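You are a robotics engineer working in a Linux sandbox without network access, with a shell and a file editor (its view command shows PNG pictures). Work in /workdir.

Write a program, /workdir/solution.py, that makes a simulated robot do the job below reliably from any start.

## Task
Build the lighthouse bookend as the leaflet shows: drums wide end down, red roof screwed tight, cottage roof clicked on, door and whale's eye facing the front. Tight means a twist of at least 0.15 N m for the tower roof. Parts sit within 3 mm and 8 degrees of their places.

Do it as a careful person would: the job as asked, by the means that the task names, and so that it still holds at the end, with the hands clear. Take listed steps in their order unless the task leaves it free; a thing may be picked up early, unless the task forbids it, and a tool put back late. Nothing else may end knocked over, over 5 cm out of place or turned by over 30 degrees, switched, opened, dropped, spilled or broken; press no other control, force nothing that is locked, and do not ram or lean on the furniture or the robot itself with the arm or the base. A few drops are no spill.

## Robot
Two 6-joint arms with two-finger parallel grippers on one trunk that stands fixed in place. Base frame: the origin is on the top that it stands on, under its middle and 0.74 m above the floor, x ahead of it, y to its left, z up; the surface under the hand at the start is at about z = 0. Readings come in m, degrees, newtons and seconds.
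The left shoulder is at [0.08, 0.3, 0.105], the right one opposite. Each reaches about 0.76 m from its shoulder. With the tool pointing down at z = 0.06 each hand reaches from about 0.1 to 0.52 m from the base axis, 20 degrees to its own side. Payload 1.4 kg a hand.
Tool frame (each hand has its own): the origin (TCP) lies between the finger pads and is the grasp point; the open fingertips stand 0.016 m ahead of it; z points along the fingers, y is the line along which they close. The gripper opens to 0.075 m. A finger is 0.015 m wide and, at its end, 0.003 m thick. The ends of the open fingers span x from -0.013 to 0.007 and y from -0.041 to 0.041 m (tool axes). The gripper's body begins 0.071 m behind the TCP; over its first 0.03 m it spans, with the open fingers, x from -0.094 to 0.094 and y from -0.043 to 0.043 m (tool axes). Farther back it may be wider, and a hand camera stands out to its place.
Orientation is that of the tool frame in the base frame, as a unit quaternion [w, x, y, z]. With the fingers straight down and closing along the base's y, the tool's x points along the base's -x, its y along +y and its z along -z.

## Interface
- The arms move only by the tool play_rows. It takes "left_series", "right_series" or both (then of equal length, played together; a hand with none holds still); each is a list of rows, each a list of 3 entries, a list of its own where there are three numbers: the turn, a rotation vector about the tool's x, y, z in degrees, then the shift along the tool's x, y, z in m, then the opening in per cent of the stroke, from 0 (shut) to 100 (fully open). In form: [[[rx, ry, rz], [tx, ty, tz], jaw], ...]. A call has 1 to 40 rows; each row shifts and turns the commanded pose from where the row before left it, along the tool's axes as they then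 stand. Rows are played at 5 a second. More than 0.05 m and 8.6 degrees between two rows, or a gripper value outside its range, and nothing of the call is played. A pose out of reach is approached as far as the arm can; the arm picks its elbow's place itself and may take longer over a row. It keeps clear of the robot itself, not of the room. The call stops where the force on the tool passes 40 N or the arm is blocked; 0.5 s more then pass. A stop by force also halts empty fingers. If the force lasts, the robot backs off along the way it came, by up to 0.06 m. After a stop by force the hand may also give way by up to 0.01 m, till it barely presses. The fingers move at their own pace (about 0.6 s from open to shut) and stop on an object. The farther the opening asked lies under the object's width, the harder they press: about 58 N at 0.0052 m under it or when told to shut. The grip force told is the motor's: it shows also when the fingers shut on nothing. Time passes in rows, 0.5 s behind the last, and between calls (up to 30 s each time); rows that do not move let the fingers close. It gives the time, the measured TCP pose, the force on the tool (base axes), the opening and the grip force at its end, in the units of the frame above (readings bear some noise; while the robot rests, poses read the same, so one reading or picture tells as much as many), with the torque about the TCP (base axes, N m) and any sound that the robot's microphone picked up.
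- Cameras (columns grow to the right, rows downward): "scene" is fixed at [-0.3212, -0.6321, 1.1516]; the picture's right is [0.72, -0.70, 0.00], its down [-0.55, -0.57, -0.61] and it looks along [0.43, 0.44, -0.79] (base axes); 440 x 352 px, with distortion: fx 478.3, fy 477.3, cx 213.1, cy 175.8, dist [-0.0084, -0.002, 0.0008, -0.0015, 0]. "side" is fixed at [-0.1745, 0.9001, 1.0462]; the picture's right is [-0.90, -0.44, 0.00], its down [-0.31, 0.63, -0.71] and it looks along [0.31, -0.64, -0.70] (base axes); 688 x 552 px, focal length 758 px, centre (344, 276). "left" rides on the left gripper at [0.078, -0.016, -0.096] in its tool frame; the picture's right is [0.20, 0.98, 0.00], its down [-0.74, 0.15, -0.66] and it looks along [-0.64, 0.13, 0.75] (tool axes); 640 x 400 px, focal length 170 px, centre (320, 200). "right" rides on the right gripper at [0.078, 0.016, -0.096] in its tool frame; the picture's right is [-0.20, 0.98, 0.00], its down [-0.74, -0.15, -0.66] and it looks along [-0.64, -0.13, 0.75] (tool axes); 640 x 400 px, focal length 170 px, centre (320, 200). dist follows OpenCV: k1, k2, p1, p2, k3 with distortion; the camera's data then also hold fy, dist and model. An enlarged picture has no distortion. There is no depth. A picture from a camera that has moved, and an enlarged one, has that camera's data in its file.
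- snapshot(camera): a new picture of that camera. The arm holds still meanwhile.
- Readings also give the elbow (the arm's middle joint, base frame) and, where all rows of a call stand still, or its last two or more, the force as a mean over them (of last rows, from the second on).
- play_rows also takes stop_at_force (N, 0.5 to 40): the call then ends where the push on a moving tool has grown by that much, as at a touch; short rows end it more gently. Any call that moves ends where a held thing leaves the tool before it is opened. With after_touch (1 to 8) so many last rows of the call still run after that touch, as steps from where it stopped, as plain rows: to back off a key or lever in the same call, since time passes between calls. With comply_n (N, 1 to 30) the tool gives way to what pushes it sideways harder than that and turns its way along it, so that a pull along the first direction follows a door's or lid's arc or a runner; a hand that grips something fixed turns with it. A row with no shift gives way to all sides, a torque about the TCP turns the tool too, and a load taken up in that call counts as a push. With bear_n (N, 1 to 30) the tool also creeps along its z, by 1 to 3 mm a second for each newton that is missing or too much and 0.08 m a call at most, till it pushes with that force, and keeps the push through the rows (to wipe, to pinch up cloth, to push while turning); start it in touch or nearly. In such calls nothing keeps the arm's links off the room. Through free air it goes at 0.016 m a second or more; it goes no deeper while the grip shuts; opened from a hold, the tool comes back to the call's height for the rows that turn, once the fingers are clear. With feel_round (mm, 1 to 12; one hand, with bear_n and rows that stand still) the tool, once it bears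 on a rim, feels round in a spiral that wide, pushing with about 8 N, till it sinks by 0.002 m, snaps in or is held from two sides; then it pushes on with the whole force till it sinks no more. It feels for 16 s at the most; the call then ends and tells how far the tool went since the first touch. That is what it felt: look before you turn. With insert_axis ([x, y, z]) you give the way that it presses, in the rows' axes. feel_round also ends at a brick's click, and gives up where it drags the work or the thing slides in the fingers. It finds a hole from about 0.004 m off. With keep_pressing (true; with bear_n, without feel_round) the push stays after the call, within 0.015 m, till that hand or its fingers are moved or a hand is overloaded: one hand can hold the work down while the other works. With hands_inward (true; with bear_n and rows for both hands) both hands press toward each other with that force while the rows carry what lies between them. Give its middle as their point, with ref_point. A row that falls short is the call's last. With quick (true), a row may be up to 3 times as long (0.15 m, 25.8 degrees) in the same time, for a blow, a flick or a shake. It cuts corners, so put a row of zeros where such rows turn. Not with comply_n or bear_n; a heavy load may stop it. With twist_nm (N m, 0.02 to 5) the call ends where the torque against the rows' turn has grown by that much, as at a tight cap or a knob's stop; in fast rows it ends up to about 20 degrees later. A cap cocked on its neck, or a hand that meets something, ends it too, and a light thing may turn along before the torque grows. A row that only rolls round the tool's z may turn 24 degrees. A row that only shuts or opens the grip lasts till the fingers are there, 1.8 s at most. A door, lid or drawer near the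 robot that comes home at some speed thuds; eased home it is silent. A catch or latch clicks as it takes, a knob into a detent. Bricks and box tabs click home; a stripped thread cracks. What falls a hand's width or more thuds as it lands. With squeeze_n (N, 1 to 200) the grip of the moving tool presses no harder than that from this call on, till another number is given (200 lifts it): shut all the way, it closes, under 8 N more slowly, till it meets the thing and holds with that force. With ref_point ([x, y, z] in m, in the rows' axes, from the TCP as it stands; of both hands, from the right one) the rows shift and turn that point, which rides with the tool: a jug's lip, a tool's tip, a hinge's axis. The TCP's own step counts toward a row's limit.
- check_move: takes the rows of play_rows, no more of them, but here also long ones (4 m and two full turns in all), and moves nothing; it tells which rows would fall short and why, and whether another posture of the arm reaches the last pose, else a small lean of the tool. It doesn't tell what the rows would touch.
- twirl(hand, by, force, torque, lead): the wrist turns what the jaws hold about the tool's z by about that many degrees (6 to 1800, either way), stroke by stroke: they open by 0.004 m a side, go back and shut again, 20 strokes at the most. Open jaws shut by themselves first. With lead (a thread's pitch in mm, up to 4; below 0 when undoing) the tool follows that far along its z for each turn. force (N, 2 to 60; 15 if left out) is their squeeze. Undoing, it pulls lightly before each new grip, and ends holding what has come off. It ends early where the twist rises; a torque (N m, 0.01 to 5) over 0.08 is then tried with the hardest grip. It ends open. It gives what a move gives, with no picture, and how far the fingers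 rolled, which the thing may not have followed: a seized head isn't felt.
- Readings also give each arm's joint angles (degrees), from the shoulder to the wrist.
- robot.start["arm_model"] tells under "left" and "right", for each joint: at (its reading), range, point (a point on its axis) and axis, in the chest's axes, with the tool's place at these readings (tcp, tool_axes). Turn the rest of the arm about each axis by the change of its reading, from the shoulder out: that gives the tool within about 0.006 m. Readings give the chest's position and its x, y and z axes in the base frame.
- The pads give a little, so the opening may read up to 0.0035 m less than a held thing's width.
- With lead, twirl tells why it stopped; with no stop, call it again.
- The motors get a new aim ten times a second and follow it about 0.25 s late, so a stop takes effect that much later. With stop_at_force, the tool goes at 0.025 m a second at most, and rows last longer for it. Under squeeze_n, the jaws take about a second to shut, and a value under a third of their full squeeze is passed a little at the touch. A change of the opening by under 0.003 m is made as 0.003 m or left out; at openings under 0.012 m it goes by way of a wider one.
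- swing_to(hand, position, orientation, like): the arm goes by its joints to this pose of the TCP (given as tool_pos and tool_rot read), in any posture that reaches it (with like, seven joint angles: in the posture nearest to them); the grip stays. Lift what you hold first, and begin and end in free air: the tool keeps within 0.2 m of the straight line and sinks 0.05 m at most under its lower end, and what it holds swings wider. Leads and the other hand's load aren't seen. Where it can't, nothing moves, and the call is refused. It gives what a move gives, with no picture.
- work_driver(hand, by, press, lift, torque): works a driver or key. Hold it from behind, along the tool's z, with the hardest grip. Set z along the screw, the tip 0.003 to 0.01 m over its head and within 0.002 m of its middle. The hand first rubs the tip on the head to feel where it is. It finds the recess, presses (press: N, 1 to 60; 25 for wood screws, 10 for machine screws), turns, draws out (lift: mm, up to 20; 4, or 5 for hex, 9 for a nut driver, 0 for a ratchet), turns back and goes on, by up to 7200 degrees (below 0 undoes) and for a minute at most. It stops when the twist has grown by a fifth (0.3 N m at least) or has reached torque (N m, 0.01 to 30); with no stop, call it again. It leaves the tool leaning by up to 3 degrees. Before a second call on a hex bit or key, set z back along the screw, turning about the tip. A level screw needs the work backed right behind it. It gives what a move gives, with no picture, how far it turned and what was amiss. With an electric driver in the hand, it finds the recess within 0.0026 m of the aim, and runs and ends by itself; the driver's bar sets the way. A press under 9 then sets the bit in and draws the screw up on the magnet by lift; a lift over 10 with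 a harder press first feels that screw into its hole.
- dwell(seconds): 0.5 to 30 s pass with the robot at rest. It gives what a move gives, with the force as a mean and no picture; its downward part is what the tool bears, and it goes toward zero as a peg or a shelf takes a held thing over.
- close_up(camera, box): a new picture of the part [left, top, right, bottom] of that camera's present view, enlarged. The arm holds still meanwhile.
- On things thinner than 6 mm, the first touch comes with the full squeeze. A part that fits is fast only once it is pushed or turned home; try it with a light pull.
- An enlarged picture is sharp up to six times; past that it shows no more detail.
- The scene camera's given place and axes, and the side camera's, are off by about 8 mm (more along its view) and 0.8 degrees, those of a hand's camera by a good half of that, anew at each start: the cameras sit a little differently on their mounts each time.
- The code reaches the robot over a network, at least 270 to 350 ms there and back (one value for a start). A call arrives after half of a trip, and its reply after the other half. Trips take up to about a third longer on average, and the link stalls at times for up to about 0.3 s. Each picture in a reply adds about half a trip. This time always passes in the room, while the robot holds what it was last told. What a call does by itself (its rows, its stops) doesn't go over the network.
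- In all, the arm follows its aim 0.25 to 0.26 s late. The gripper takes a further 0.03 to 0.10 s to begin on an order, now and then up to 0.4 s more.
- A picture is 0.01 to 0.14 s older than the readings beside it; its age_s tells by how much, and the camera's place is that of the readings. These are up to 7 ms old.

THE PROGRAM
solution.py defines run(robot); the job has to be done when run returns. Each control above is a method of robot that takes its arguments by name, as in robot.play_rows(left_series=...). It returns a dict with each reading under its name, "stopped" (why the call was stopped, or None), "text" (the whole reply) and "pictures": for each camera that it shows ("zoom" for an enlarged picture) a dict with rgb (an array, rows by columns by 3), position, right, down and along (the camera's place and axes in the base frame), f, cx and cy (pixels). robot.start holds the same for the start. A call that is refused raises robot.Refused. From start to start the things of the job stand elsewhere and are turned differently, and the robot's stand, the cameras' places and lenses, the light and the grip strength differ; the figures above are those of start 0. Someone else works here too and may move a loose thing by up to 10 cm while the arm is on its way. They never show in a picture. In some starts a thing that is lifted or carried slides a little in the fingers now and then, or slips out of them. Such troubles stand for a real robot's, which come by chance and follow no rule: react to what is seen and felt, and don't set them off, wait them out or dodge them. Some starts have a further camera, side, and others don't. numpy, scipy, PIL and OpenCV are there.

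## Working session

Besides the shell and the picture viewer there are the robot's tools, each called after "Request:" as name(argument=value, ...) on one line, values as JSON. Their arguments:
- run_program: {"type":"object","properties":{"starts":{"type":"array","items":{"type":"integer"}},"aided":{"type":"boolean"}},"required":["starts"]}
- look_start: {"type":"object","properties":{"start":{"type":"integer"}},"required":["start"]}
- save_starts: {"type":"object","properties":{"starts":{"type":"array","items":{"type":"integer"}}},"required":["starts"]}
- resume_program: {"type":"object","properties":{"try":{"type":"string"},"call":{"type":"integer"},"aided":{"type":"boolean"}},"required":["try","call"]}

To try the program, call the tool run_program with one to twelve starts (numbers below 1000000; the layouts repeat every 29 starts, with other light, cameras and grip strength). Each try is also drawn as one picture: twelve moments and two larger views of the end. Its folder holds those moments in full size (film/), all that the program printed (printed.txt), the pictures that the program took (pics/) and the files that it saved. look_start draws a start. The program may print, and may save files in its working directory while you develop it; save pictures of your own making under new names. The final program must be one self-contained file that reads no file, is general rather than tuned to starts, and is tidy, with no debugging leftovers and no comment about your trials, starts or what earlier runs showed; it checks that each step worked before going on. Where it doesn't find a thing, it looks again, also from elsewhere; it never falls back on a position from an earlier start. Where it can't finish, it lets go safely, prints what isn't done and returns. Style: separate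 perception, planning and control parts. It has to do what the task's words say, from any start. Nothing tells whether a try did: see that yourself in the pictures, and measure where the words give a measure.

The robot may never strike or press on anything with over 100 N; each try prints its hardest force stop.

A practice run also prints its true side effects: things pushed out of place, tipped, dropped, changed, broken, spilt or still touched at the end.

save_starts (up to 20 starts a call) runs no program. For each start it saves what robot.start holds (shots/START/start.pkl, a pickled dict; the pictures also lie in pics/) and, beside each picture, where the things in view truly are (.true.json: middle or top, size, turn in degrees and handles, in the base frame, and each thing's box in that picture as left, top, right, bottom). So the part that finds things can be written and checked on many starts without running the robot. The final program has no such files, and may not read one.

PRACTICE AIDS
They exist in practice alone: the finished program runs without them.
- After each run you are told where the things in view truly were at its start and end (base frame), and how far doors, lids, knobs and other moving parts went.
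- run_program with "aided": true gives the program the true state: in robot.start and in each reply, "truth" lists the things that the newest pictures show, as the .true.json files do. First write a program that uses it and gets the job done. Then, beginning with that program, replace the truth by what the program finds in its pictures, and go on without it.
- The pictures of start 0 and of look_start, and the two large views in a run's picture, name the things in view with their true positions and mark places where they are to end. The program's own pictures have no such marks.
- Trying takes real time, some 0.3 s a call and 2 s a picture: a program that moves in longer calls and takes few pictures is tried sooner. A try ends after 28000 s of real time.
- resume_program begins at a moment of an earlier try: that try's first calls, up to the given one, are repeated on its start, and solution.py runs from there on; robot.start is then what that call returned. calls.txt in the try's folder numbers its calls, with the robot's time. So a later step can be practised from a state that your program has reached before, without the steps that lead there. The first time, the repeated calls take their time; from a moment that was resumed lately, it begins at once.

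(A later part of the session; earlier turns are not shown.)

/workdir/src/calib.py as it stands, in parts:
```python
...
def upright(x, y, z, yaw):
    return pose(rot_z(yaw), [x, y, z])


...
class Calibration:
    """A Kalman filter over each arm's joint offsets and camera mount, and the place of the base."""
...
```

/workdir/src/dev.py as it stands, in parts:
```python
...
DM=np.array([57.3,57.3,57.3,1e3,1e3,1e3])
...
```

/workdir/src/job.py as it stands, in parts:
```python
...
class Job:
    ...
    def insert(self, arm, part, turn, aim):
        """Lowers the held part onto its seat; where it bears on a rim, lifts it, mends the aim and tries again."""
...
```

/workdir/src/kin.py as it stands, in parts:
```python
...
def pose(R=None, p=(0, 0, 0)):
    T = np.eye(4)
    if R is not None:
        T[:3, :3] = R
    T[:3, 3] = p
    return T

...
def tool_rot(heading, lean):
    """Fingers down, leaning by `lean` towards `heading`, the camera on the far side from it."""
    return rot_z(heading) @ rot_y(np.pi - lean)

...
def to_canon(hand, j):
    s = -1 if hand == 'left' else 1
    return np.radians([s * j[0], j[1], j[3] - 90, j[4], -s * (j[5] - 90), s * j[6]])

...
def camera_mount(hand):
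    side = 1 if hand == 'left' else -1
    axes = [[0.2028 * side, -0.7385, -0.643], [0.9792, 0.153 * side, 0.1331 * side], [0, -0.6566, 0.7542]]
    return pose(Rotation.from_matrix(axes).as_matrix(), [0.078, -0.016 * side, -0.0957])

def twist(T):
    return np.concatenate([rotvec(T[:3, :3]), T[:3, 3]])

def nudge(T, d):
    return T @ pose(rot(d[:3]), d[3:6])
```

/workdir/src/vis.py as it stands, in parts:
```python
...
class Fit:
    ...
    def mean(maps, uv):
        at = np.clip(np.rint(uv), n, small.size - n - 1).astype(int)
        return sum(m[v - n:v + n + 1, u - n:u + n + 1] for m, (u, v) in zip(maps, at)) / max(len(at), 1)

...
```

```bash
cd /workdir && cat > t_cal.py <<'E'
import sys; sys.path.insert(0,'src')
from dev import *
from scipy.optimize import least_squares
for f in sorted(glob.glob('/tmp/cal_*.pkl')):
    D,cal=pickle.load(open(f,'rb')); print(f[9:-4], {round(d['true'][0],3) for d in D})
    for h in HANDS:
        E=[d for d in D if d['hand']==h]
        if len(E)<3: continue
        mount=nudge(camera_mount(h),cal[0][Calibration.OWN[h]][6:])
        def errs(x):
            return np.array([twist(inv(fk(h,d['q']+x[:6])@nudge(mount,x[6:12]))@upright(*d['true'][:2],0,d['true'][2])@inv(d['T'])) for d in E])
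        def res(x): return np.concatenate([(errs(x)/([.006]*3+[.0025]*3)).ravel(),x[:6]/.05,x[6:]/([.003]*3+[.001]*3)])
        x=least_squares(res,np.zeros(12),loss='soft_l1').x
        q=ik(h,pose(tool_rot(0,0),ROOT[h]*[1,1,0]+[.3,0,.06]))
        print('  ',h,len(E),'true-fit',np.degrees(x[:6]),'rms',np.sqrt((errs(x)**2).mean(0))*DM,'tcp',(twist(inv(fk(h,q))@fk(h,q+x[:6]))*DM).round(1))
        o=cal[0][Calibration.OWN[h]][:6]
        print('        online  ',np.degrees(o),'tcp',(twist(inv(fk(h,q))@fk(h,q+o))*DM).round(1))
E
python t_cal.py
```

```text
024_start0 {0.381, 0.383, 0.382}
   left 45 true-fit [-0.41  0.62 -0.31  0.48  1.31  0.98] rms [0.19 0.18 0.26 1.29 1.03 1.22] tcp [-1.3  0.8  1.4  0.9  2.4  1.5]
        online   [ 0.4   0.71 -0.34  0.53  1.25  1.16] tcp [-1.2  0.9  0.8  1.1  6.6  1.8]
   right 55 true-fit [ 0.32 -0.57 -0.04 -0.44  1.16  0.25] rms [0.12 0.2  0.16 2.6  2.12 1.38] tcp [-1.2 -1.  -0.1 -2.5  5.3 -2.7]
        online   [ 0.21  0.6  -0.85 -0.84  1.3  -0.44] tcp [-1.3 -1.1 -0.7 -7.4  4.6  0.6]
024_start27 {0.253}
   left 44 true-fit [-0.09 -0.92  0.42 -0.31  0.33 -2.49] rms [0.14 0.25 0.2  1.01 1.   1.2 ] tcp [-0.3 -0.8 -2.4  0.1 -1.4 -2.8]
        online   [ 0.58 -0.82  0.27 -0.3   0.37 -2.81] tcp [-0.4 -0.9 -3.4 -0.5  2.  -2.8]
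   right 5 true-fit [ 0.17  0.16 -0.08 -0.56  0.74 -1.05] rms [0.46 0.59 0.14 2.14 0.93 2.6 ] tcp [-0.7 -0.5 -1.2 -2.6  2.2  0.9]
        online   [-0.28 -0.3   0.26 -0.58  1.17 -1.29] tcp [-1.2 -0.6 -1.  -1.4  0.9 -0.1]
026_start1 {0.202, 0.201}
   left 23 true-fit [-0.45  0.77 -0.93  1.46  0.55 -2.28] rms [0.17 0.19 0.18 0.97 1.64 1.36] tcp [-0.6  1.3 -1.8  1.9 -2.5 -0.7]
        online   [ 0.05  0.24  0.3   0.53  0.96 -2.41] tcp [-1.   1.  -2.4  3.9  1.2  1.8]
   right 23 true-fit [ 0.91 -0.63  0.43 -0.58  1.2   0.09] rms [0.22 0.22 0.21 2.11 1.52 1.32] tcp [-1.2 -0.8 -0.8 -0.6  8.3 -1.2]
        online   [ 0.24 -0.01  0.02 -0.76  1.4  -0.98] tcp [-1.4 -0.8 -1.2 -3.1  4.6  0.5]
026_start2 {0.163}
   left 31 true-fit [0.36 0.42 2.11 1.47 0.97 0.59] rms [0.07 0.18 0.22 0.36 1.09 0.66] tcp [-0.9  4.   0.3 17.6  5.   7.7]
        online   [0.66 0.22 0.54 3.09 0.98 0.69] tcp [-0.9  3.9  0.1 15.9  6.6  0. ]
   right 55 true-fit [-1.08  1.22 -0.46  1.67  0.85  0.93] rms [0.57 0.29 0.23 1.57 2.51 4.25] tcp [-0.8  2.4  2.   5.6 -2.4  2.9]
        online   [0.8  0.15 0.68 1.75 0.52 2.76] tcp [-0.4  2.6  2.  11.   7.6  1.5]
026_start3 {0.392}
   left 38 true-fit [ 0.7   3.33 -1.44  3.93 -1.22 -1.32] rms [0.15 0.31 0.14 7.81 5.84 3.89] tcp [ 1.2  5.8 -2.1 11.6 -1.   7.3]
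        online   [ 2.96  0.98 -0.18  5.15 -1.42 -1.38] tcp [ 1.5  5.9 -4.4 21.2  9.2 -1.1]
026_start32 {0.392}
   left 54 true-fit [ 0.93  3.47 -2.39  4.66 -0.99 -0.58] rms [0.15 0.32 0.15 8.25 5.98 3.66] tcp [ 1.   5.7 -1.6  9.8  1.4  4.2]
        online   [ 2.86  0.78 -0.22  5.23 -1.1  -1.09] tcp [ 1.2  5.8 -4.  21.3  9.9 -2.2]
   right 5 true-fit [ 0.45 -0.88  0.25 -1.2  -0.58  3.29] rms [0.26 0.27 0.16 2.46 3.67 4.62] tcp [ 0.5 -1.8  2.9 -4.5  3.2 -2.6]
        online   [ 1.11 -0.4  -0.33 -1.39  0.2   1.53] tcp [-0.2 -2.1  0.4 -7.8  7.7 -2.2]
026_start40 {0.248}
   left 40 true-fit [ 0.09 -0.23  0.35  0.75  0.86 -1.39] rms [0.14 0.17 0.11 0.82 1.31 1.33] tcp [-0.9  0.9 -1.5  4.8  1.9 -0.5]
        online   [-0.19 -0.54  0.73  0.7   0.87 -1.26] tcp [-0.9  0.9 -1.1  6.3  0.6 -0.6]
   right 10 true-fit [-0.77  0.77  0.03  1.5   0.22  0.83] rms [0.2  0.32 0.18 1.56 1.63 1.52] tcp [-0.2  2.3  1.6  7.1 -2.7  2.5]
        online   [-0.54  0.72  0.3   1.44 -0.12  1.4 ] tcp [ 0.1  2.5  1.9  8.1 -2.   3.3]
```

```bash
cd /workdir && cat > t_cal2.py <<'E'
import sys; sys.path.insert(0,'src')
from dev import *
from scipy.optimize import least_squares
for f in sorted(glob.glob('/tmp/cal_*.pkl')):
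    D,cal=pickle.load(open(f,'rb')); print(f[9:-4])
    for h in HANDS:
        E=[d for d in D if d['hand']==h]
        if len(E)<10: continue
        mount=nudge(camera_mount(h),cal[0][Calibration.OWN[h]][6:])
        for name,sig in (('joints',[1e-5]*12),('tool',[.05]*3+[.015]*3+[1e-5]*6),('root',[1e-5]*6+[.03]*3+[.02]*3),('both',[.05]*3+[.015]*3+[.03]*3+[.02]*3)):
            def errs(x):
                W=pose(None,ROOT[h])@nudge(np.eye(4),x[12:18])@pose(None,-ROOT[h])
                return np.array([twist(inv(W@nudge(fk(h,d['q']+x[:6]),x[6:12])@mount)@upright(*d['true'][:2],0,d['true'][2])@inv(d['T'])) for d in E])
            S=np.array([.05]*6+sig)
            def res(y): return np.concatenate([(errs(y*S)/([.004]*3+[.002]*3)).ravel(),y])
            x=least_squares(res,np.zeros(18),loss='soft_l1',max_nfev=12).x*S
            print('  ',h,len(E),'%-6s'%name,np.degrees(x[:6]).round(1),'tool',(x[6:12]*DM).round(1),'root',(x[12:]*DM).round(1),'rms',(np.sqrt((errs(x)**2).mean(0))*DM).round(1))
E
python t_cal2.py
```

```text
024_start0
   left 45 joints [-0.5  0.6 -0.2  0.4  1.3  1. ] tool [-0.  0.  0.  0. -0.  0.] root [ 0. -0. -0. -0. -0. -0.] rms [0.2 0.2 0.3 1.4 1.  1.2]
   left 45 tool   [-0.4  0.6 -0.5  0.6  1.3  0.5] tool [ 0.   0.   0.5  0.4 -0.7  1. ] root [ 0. -0. -0. -0. -0. -0.] rms [0.2 0.2 0.3 1.3 1.1 1.2]
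   left 45 root   [-0.2  0.6 -0.3  0.8  0.6  0.7] tool [ 0.  0. -0. -0.  0. -0.] root [ 0.4 -0.8 -0.1  2.7  0.2 -1.2] rms [0.1 0.1 0.1 0.8 0.6 0.9]
   left 45 both   [-0.3  0.6 -0.2  0.6  0.6  0.4] tool [ 0.   0.1  0.3 -0.5  0.8 -1.5] root [ 0.4 -0.8 -0.1  2.7 -0.3 -2.5] rms [0.1 0.1 0.1 0.7 0.5 0.8]
   right 55 joints [ 0.2 -0.9  0.5 -0.7  1.1  0.2] tool [ 0. -0.  0.  0. -0. -0.] root [-0. -0.  0. -0. -0. -0.] rms [0.2 0.2 0.2 2.4 2.6 2. ]
   right 55 tool   [ 0.3 -0.5 -0.4 -0.2  1.2  0.1] tool [ 0.1 -0.1  0.2  2.1 -0.8  1.4] root [-0. -0.  0. -0. -0. -0.] rms [0.1 0.2 0.2 2.7 2.1 1.3]
   right 55 root   [-0.3  0.5 -0.5 -0.9  1.6 -0.3] tool [ 0. -0.  0. -0. -0. -0.] root [-0.2 -0.4 -0.1 -6.8 -1.9  0.1] rms [0.1 0.2 0.1 1.1 0.9 0.9]
   right 55 both   [-0.3  0.5 -0.3 -1.1  1.7 -0.1] tool [ 0.1 -0.  -0.1 -0.9 -0.8 -2. ] root [-0.2 -0.4 -0.1 -7.1 -1.7 -1.1] rms [0.1 0.2 0.1 1.  0.8 0.7]
024_start27
   left 44 joints [ 0.  -1.   0.4 -0.3  0.2 -2.4] tool [ 0. -0. -0. -0.  0. -0.] root [-0. -0.  0. -0.  0. -0.] rms [0.2 0.3 0.2 1.1 1.  1.2]
   left 44 tool   [-0.2 -0.9  0.7 -0.6  0.4 -1.3] tool [ 0.1 -0.  -1.3 -0.2 -0.  -1.4] root [-0. -0. -0. -0.  0. -0.] rms [0.1 0.3 0.2 1.1 1.  1.2]
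   left 44 root   [-0.2 -0.3 -0.6  0.3  0.2 -2.8] tool [ 0. -0.  0.  0. -0. -0.] root [ 0.  -0.2 -0.1 -0.9  2.5 -3.3] rms [0.1 0.2 0.2 0.8 0.9 0.8]
   left 44 both   [-0.2 -0.3 -0.2 -0.1  0.3 -1.4] tool [ 0.1 -0.  -1.3  0.1 -1.5 -2.6] root [ 0.  -0.2 -0.1 -0.7  2.7 -3.9] rms [0.1 0.2 0.2 0.8 0.8 0.7]
026_start1
   left 23 joints [-0.4  0.1  0.4  0.6  0.9 -2.4] tool [-0. -0. -0.  0.  0.  0.] root [-0. -0. -0. -0.  0. -0.] rms [0.3 0.2 0.2 1.4 2.5 1.6]
   left 23 tool   [-0.5  1.  -2.2  2.7  0.3 -1.2] tool [-0.7 -0.4 -1.3  3.   1.4  5.3] root [ 0. -0. -0.  0.  0. -0.] rms [0.1 0.2 0.2 1.  1.1 1.1]
   left 23 root   [-0.4  0.8 -1.2  1.7  0.5 -2.8] tool [ 0. -0. -0.  0. -0.  0.] root [ 0.1 -0.7 -0.1  2.4  2.9 -4.3] rms [0.1 0.1 0.2 0.8 0.8 0.7]
   left 23 both   [-0.3  0.7 -1.   1.5  0.6 -1.5] tool [ 0.4 -0.  -1.3  0.4 -4.3  2.2] root [ 0.2 -0.8 -0.1  4.3  4.3 -1.6] rms [0.1 0.1 0.1 0.7 0.6 0.7]
   right 23 joints [ 0.8 -0.7  0.5 -0.7  1.1  0. ] tool [ 0. -0. -0. -0.  0.  0.] root [-0. -0.  0. -0.  0. -0.] rms [0.3 0.2 0.2 2.2 1.5 1.5]
   right 23 tool   [ 0.9 -0.6  0.1 -0.2  1.2  0. ] tool [ 0.2 -0.   0.   0.3 -0.3  1.7] root [-0. -0.  0. -0. -0. -0.] rms [0.2 0.2 0.2 2.1 1.6 1.3]
   right 23 root   [-0.   0.7 -1.  -0.4  2.  -0.5] tool [ 0.  0.  0. -0. -0.  0.] root [-0.3 -0.7 -0.  -4.3 -3.7 -2.6] rms [0.1 0.2 0.1 1.2 0.9 0.9]
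   right 23 both   [ 0.1  0.6 -0.8 -0.4  2.  -0.2] tool [ 0.1 -0.  -0.2 -0.9 -0.8 -1.7] root [-0.3 -0.7  0.  -3.8 -3.8 -4. ] rms [0.1 0.2 0.1 1.2 0.7 0.7]
026_start2
   left 31 joints [ 1.1  2.  -0.2  2.2  0.8  1.2] tool [-0. -0. -0. -0.  0. -0.] root [ 0. -0.  0.  0. -0.  0.] rms [0.2 0.2 0.2 3.3 5.3 3.1]
   left 31 tool   [0.3 0.4 1.6 2.1 1.  0.3] tool [-0.3 -0.1  0.1 -8.3  5.8 -2.3] root [ 0. -0.  0. -0. -0. -0.] rms [0.  0.2 0.2 0.2 0.8 0.9]
   left 31 root   [0.3 0.2 1.3 2.6 0.9 0.4] tool [ 0.  0. -0.  0.  0. -0.] root [ 0.2 -0.5  0.1 11.1 -3.2  2.8] rms [0.  0.1 0.1 0.2 0.4 0.3]
   left 31 both   [0.2 0.4 1.5 2.2 0.9 0.1] tool [ 0.6  0.4  0.  -3.   4.  -2.3] root [ 0.1 -1.2  0.1  7.4 -2.9 -0.9] rms [0.  0.1 0.  0.2 0.2 0.2]
   right 55 joints [-1.2  1.5 -0.4  1.4  0.9  0.8] tool [-0.  0.  0. -0. -0.  0.] root [ 0. -0. -0.  0. -0. -0.] rms [0.6 0.3 0.2 2.8 2.9 4.8]
   right 55 tool   [-1.1  1.3 -2.3  3.4  0.8  0.5] tool [-0.2  0.3  0.5 -0.6 -3.2 10.3] root [ 0. -0. -0.  0. -0.  0.] rms [0.6 0.3 0.2 2.  2.3 4.2]
   right 55 root   [0.9 0.6 0.5 2.  0.6 3.3] tool [-0.  0. -0. -0.  0.  0.] root [ 0.  -0.7  0.3 11.5 -7.  -0.8] rms [0.2 0.2 0.2 1.  0.8 0.9]
   right 55 both   [0.7 0.6 0.4 2.1 0.7 1.6] tool [-0.2  0.3  1.5 -0.9  1.8  2.6] root [-0.  -1.1  0.3 11.4 -7.7  0.3] rms [0.1 0.2 0.2 0.7 0.6 0.6]
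026_start3
   left 38 joints [ 0.7  3.5 -1.1  3.4 -1.3 -1.4] tool [ 0. -0. -0. -0.  0.  0.] root [-0.  0.  0.  0.  0. -0.] rms [0.2 0.3 0.2 7.9 6.2 4.1]
   left 38 tool   [ 0.7  3.6 -5.6  7.9 -1.2 -0.7] tool [ 0.1 -0.  -0.7 -2.  -0.5 19.6] root [-0.  0.  0.  0.  0. -0.] rms [0.1 0.3 0.1 7.1 6.  4.5]
   left 38 root   [ 0.4  1.1 -2.1  6.7 -1.4 -1.5] tool [ 0. -0.  0. -0. -0. -0.] root [ 0.1  0.   0.2 18.9  0.6 -8.7] rms [0.1 0.3 0.2 1.2 1.  2.7]
   left 38 both   [ 0.4  1.  -0.9  5.7 -1.3 -0.8] tool [ 0.1 -0.1 -0.7 -0.5 -1.  -7.8] root [  0.1   0.1   0.2  19.3   0.4 -11.5] rms [0.1 0.3 0.1 1.  0.9 2.3]
026_start32
   left 54 joints [ 0.9  3.7 -1.8  3.9 -1.1 -0.7] tool [ 0.  0. -0. -0.  0.  0.] root [-0.  0.  0.  0.  0. -0.] rms [0.1 0.3 0.2 8.6 6.5 3.8]
   left 54 tool   [ 0.8  3.1 -0.6  3.2 -1.  -0.4] tool [ 0.1  0.  -0.5 -1.8  3.5 -2.7] root [ 0.  0.  0.  0.  0. -0.] rms [0.1 0.3 0.1 9.  6.1 3.5]
   left 54 root   [ 0.3  0.8 -1.3  6.5 -1.3 -1.2] tool [ 0. -0.  0. -0. -0. -0.] root [ 0.2 -0.2  0.1 20.8  0.3 -6.6] rms [0.1 0.3 0.1 1.4 1.2 2.7]
   left 54 both   [ 0.3  0.7 -0.3  5.7 -1.2 -0.6] tool [ 0.  -0.1 -0.6 -0.9 -0.8 -8.3] root [  0.1  -0.2   0.1  21.4  -0.1 -10.8] rms [0.1 0.3 0.1 1.1 1.  2.4]
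026_start40
   left 40 joints [ 0.1 -0.1  0.3  0.7  0.9 -1.4] tool [-0.  0. -0. -0.  0.  0.] root [ 0. -0.  0.  0.  0. -0.] rms [0.1 0.2 0.1 0.8 1.4 1.5]
   left 40 tool   [ 0.1 -0.3  0.2  1.   0.9 -0.7] tool [-0.1  0.  -0.7 -0.8 -0.1  1.5] root [ 0. -0. -0.  0.  0. -0.] rms [0.1 0.2 0.1 0.9 1.3 1.2]
   left 40 root   [-0.2 -0.2 -0.1  1.3  0.7 -1.8] tool [-0.  0.  0. -0. -0. -0.] root [ 0.2 -0.3 -0.1  3.1  1.3 -2.4] rms [0.1 0.2 0.1 0.7 1.  0.8]
   left 40 both   [-0.2 -0.1 -0.   1.1  0.7 -0.9] tool [-0.   0.  -0.9 -0.7 -1.3 -2.8] root [ 0.2 -0.3 -0.1  3.4  1.6 -4.6] rms [0.1 0.2 0.1 0.6 1.  0.8]
   right 10 joints [-1.1  0.9 -0.   1.5  0.3  0.6] tool [-0.  0.  0. -0. -0.  0.] root [ 0.  0. -0.  0. -0. -0.] rms [0.2 0.4 0.2 2.7 1.8 2. ]
   right 10 tool   [-0.3  0.6 -0.8  2.5  0.2  0.6] tool [ 0.2  0.1  0.8 -1.5 -4.8  5.4] root [ 0. -0. -0.  0. -0. -0.] rms [0.2 0.3 0.2 0.7 1.5 0.9]
   right 10 root   [ 0.1  0.5 -0.4  2.3  0.3  1.9] tool [ 0.  0. -0. -0.  0.  0.] root [-0.3 -0.4  0.   8.2 -3.9 -2.7] rms [0.1 0.3 0.2 0.8 1.  0.3]
   right 10 both   [ 0.2  0.9 -0.1  1.7  0.3  1.1] tool [-0.1  0.6  1.  -2.5  1.7 -2.6] root [ 0.  -1.   0.1  7.6 -6.6 -5.7] rms [0.1 0.2 0.1 0.5 1.  0.5]
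```

```bash
cd /workdir && cat > t_cal3.py <<'E'
import sys; sys.path.insert(0,'src')
from dev import *
from scipy.optimize import least_squares
for s in (3,2,0):
    d=pickle.load(open(f'/workdir/shots/{s}/start.pkl','rb'))
    for h in HANDS: print(s,h,(fk(h,to_canon(h,d[h+'_joint angles']))[:3,3]-d[h+'_tool_pos'])*1e3,d[h+'_tool_pos'])
for f in sorted(glob.glob('/tmp/cal_*.pkl')):
    D,cal=pickle.load(open(f,'rb')); print(f[9:-4])
    for h in HANDS:
        E=[d for d in D if d['hand']==h]
        if len(E)<10: continue
        mount=nudge(camera_mount(h),cal[0][Calibration.OWN[h]][6:])
        for name in ('true side','read side'):
            def errs(x):
                W=pose(None,x[6:9])
                tool=(lambda q: W@fk(h,q+x[:6])) if name=='true side' else (lambda q: fk(h,ik(h,W@fk(h,q))+x[:6]))
                return np.array([twist(inv(tool(d['q'])@mount)@upright(*d['true'][:2],0,d['true'][2])@inv(d['T'])) for d in E])
            S=np.array([.05]*6+[.02]*3)
            def res(y): return np.concatenate([(errs(y*S)/([.004]*3+[.002]*3)).ravel(),y])
            x=least_squares(res,np.zeros(9),loss='soft_l1',max_nfev=12).x*S
            out=[]
            for r in (.24,.34):
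                q=ik(h,pose(tool_rot(0,0),ROOT[h]*[1,1,0]+[r,0,.06])); out.append(((fk(h,q+x[:6])-fk(h,q))[:3,3]+x[6:])*1e3)
            print('  ',h,len(E),'%-6s'%name,np.degrees(x[:6]).round(1),'root',(x[6:]*1e3).round(1),'rms',(np.sqrt((errs(x)**2).mean(0))*DM).round(1),'net',out[0].round(0),out[1].round(0))
E
python t_cal3.py
```

```text
3 left [-0.03 -0.21 -0.27] [0.1888, 0.6263, 0.0975]
3 right [-0.23 -0.44 -0.15] [0.3952, -0.2962, 0.1219]
2 left [ 0.25 -0.06  0.42] [0.398, 0.2971, 0.1157]
2 right [-0.26  0.34 -0.22] [0.3973, -0.2963, 0.1213]
0 left [ 0.37 -0.13  0.11] [0.3966, 0.2966, 0.1167]
0 right [-0.22  0.12 -0.15] [0.3956, -0.2966, 0.1217]
024_start0
   left 45 true side [-0.2  0.6 -0.4  0.6  1.2  1.3] root [-1.1 -2.  -1. ] rms [0.2 0.2 0.2 1.  1.  1. ] net [-2.  2. -1.] [-2.  1. -2.]
   left 45 read side [-0.1  0.6 -0.4  0.6  1.2  1.3] root [-1.2 -2.1 -1. ] rms [0.2 0.2 0.2 1.  1.  1. ] net [-2.  2. -1.] [-2.  1. -2.]
   right 55 true side [-0.4  0.3 -0.3 -1.1  1.3 -0.4] root [-8.  -0.8  0.9] rms [0.1 0.2 0.1 1.2 1.  0.9] net [-2.  1.  0.] [-2.  0. -0.]
   right 55 read side [-0.4  0.3 -0.3 -1.1  1.3 -0.4] root [-7.8 -0.8  0.7] rms [0.1 0.2 0.1 1.2 1.  0.9] net [-2.  1.  0.] [-2.  0. -0.]
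024_start27
   left 44 true side [-0.4 -0.5 -0.7  0.3  0.3 -2.8] root [-1.3  2.5 -3.2] rms [0.1 0.2 0.2 0.8 0.8 0.7] net [ 1. -0.  1.] [ 1. -1.  2.]
   left 44 read side [-0.4 -0.5 -0.7  0.3  0.3 -2.8] root [-1.3  2.5 -3.2] rms [0.1 0.2 0.2 0.8 0.8 0.7] net [ 1. -0.  1.] [ 1. -1.  2.]
026_start1
   left 23 true side [-0.5  0.8 -2.   2.2  0.9 -2.5] root [-0.3  1.8 -6.3] rms [0.3 0.2 0.2 1.  1.2 1. ] net [ 1.  0. -1.] [-0. -0. -2.]
   left 23 read side [-0.5  0.8 -1.9  2.1  0.9 -2.5] root [-0.5  1.9 -6.3] rms [0.3 0.2 0.2 1.  1.2 1. ] net [ 0.  1. -1.] [-1. -0. -2.]
   right 23 true side [ 0.1  0.5 -0.7 -0.6  1.3 -0.7] root [-6.2 -2.  -1.7] rms [0.2 0.2 0.2 1.5 1.1 0.9] net [-0.  2. -1.] [-1.  2. -2.]
   right 23 read side [ 0.1  0.5 -0.7 -0.6  1.3 -0.7] root [-6.2 -2.1 -1.7] rms [0.2 0.2 0.2 1.5 1.1 0.9] net [-0.  2. -1.] [-1.  2. -2.]
026_start2
   left 31 true side [0.3 0.1 1.3 2.5 1.1 0.4] root [ 9.4 -3.8  2.7] rms [0.2 0.2 0.2 0.2 0.3 0.3] net [-8.  1.  0.] [-7.  2.  0.]
   left 31 read side [0.4 0.2 1.2 2.5 1.2 0.4] root [ 9.2 -3.8  2.3] rms [0.3 0.2 0.3 0.3 0.3 0.2] net [-8.  1.  0.] [-7.  2. -0.]
   right 55 true side [ 1.2  0.5 -0.1  2.1  0.4  3.2] root [ 9.  -6.8 -2.4] rms [0.3 0.3 0.2 1.1 0.9 0.7] net [ 0.  1. -2.] [ 0.  3. -3.]
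   right 55 read side [ 1.1  0.6 -0.1  2.1  0.3  3.2] root [ 8.6 -7.  -2.5] rms [0.4 0.3 0.3 1.  0.9 0.8] net [ 0.  1. -2.] [-0.  3. -3.]
026_start3
   left 38 true side [ 0.6  1.2 -2.1  6.7 -1.3 -1.5] root [18.7 -0.  -8.9] rms [0.2 0.3 0.1 1.2 1.  2.7] net [ 1. -3.  0.] [ 0. -2. -2.]
   left 38 read side [ 0.9  1.2 -2.6  7.2 -1.3 -1.1] root [ 18.7  -1.1 -10.4] rms [0.2 0.3 0.2 1.3 0.9 2.2] net [ 2. -2.  1.] [ 1. -1. -1.]
026_start32
   left 54 true side [ 0.5  0.6 -1.3  6.5 -1.1 -1.1] root [20.2 -0.7 -6.5] rms [0.1 0.3 0.1 1.5 1.3 2.8] net [ 0. -3.  2.] [-1. -2.  1.]
   left 54 read side [ 0.7  0.7 -1.6  6.8 -1.  -0.8] root [19.8 -1.4 -7.3] rms [0.2 0.3 0.3 1.5 1.2 2.3] net [-0. -2.  2.] [-1. -1.  1.]
026_start40
   left 40 true side [-0.2 -0.2 -0.1  1.2  1.  -1.7] root [ 1.9  0.3 -2.2] rms [0.2 0.2 0.1 0.8 1.2 1.1] net [-2.  1. -0.] [-3.  1.  0.]
   left 40 read side [-0.2 -0.2 -0.1  1.2  1.  -1.7] root [ 1.9  0.3 -2.2] rms [0.2 0.2 0.1 0.8 1.2 1.1] net [-2.  1. -0.] [-2.  1.  0.]
   right 10 true side [-0.1  0.6 -0.5  2.3 -0.   1.6] root [ 6.  -2.6 -3.2] rms [0.2 0.3 0.2 1.1 1.  0.5] net [-1. -2. -2.] [-2. -2. -3.]
   right 10 read side [-0.1  0.6 -0.5  2.3 -0.1  1.5] root [ 5.8 -2.6 -3.1] rms [0.2 0.3 0.2 1.1 1.  0.6] net [-1. -2. -2.] [-2. -2. -3.]
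```

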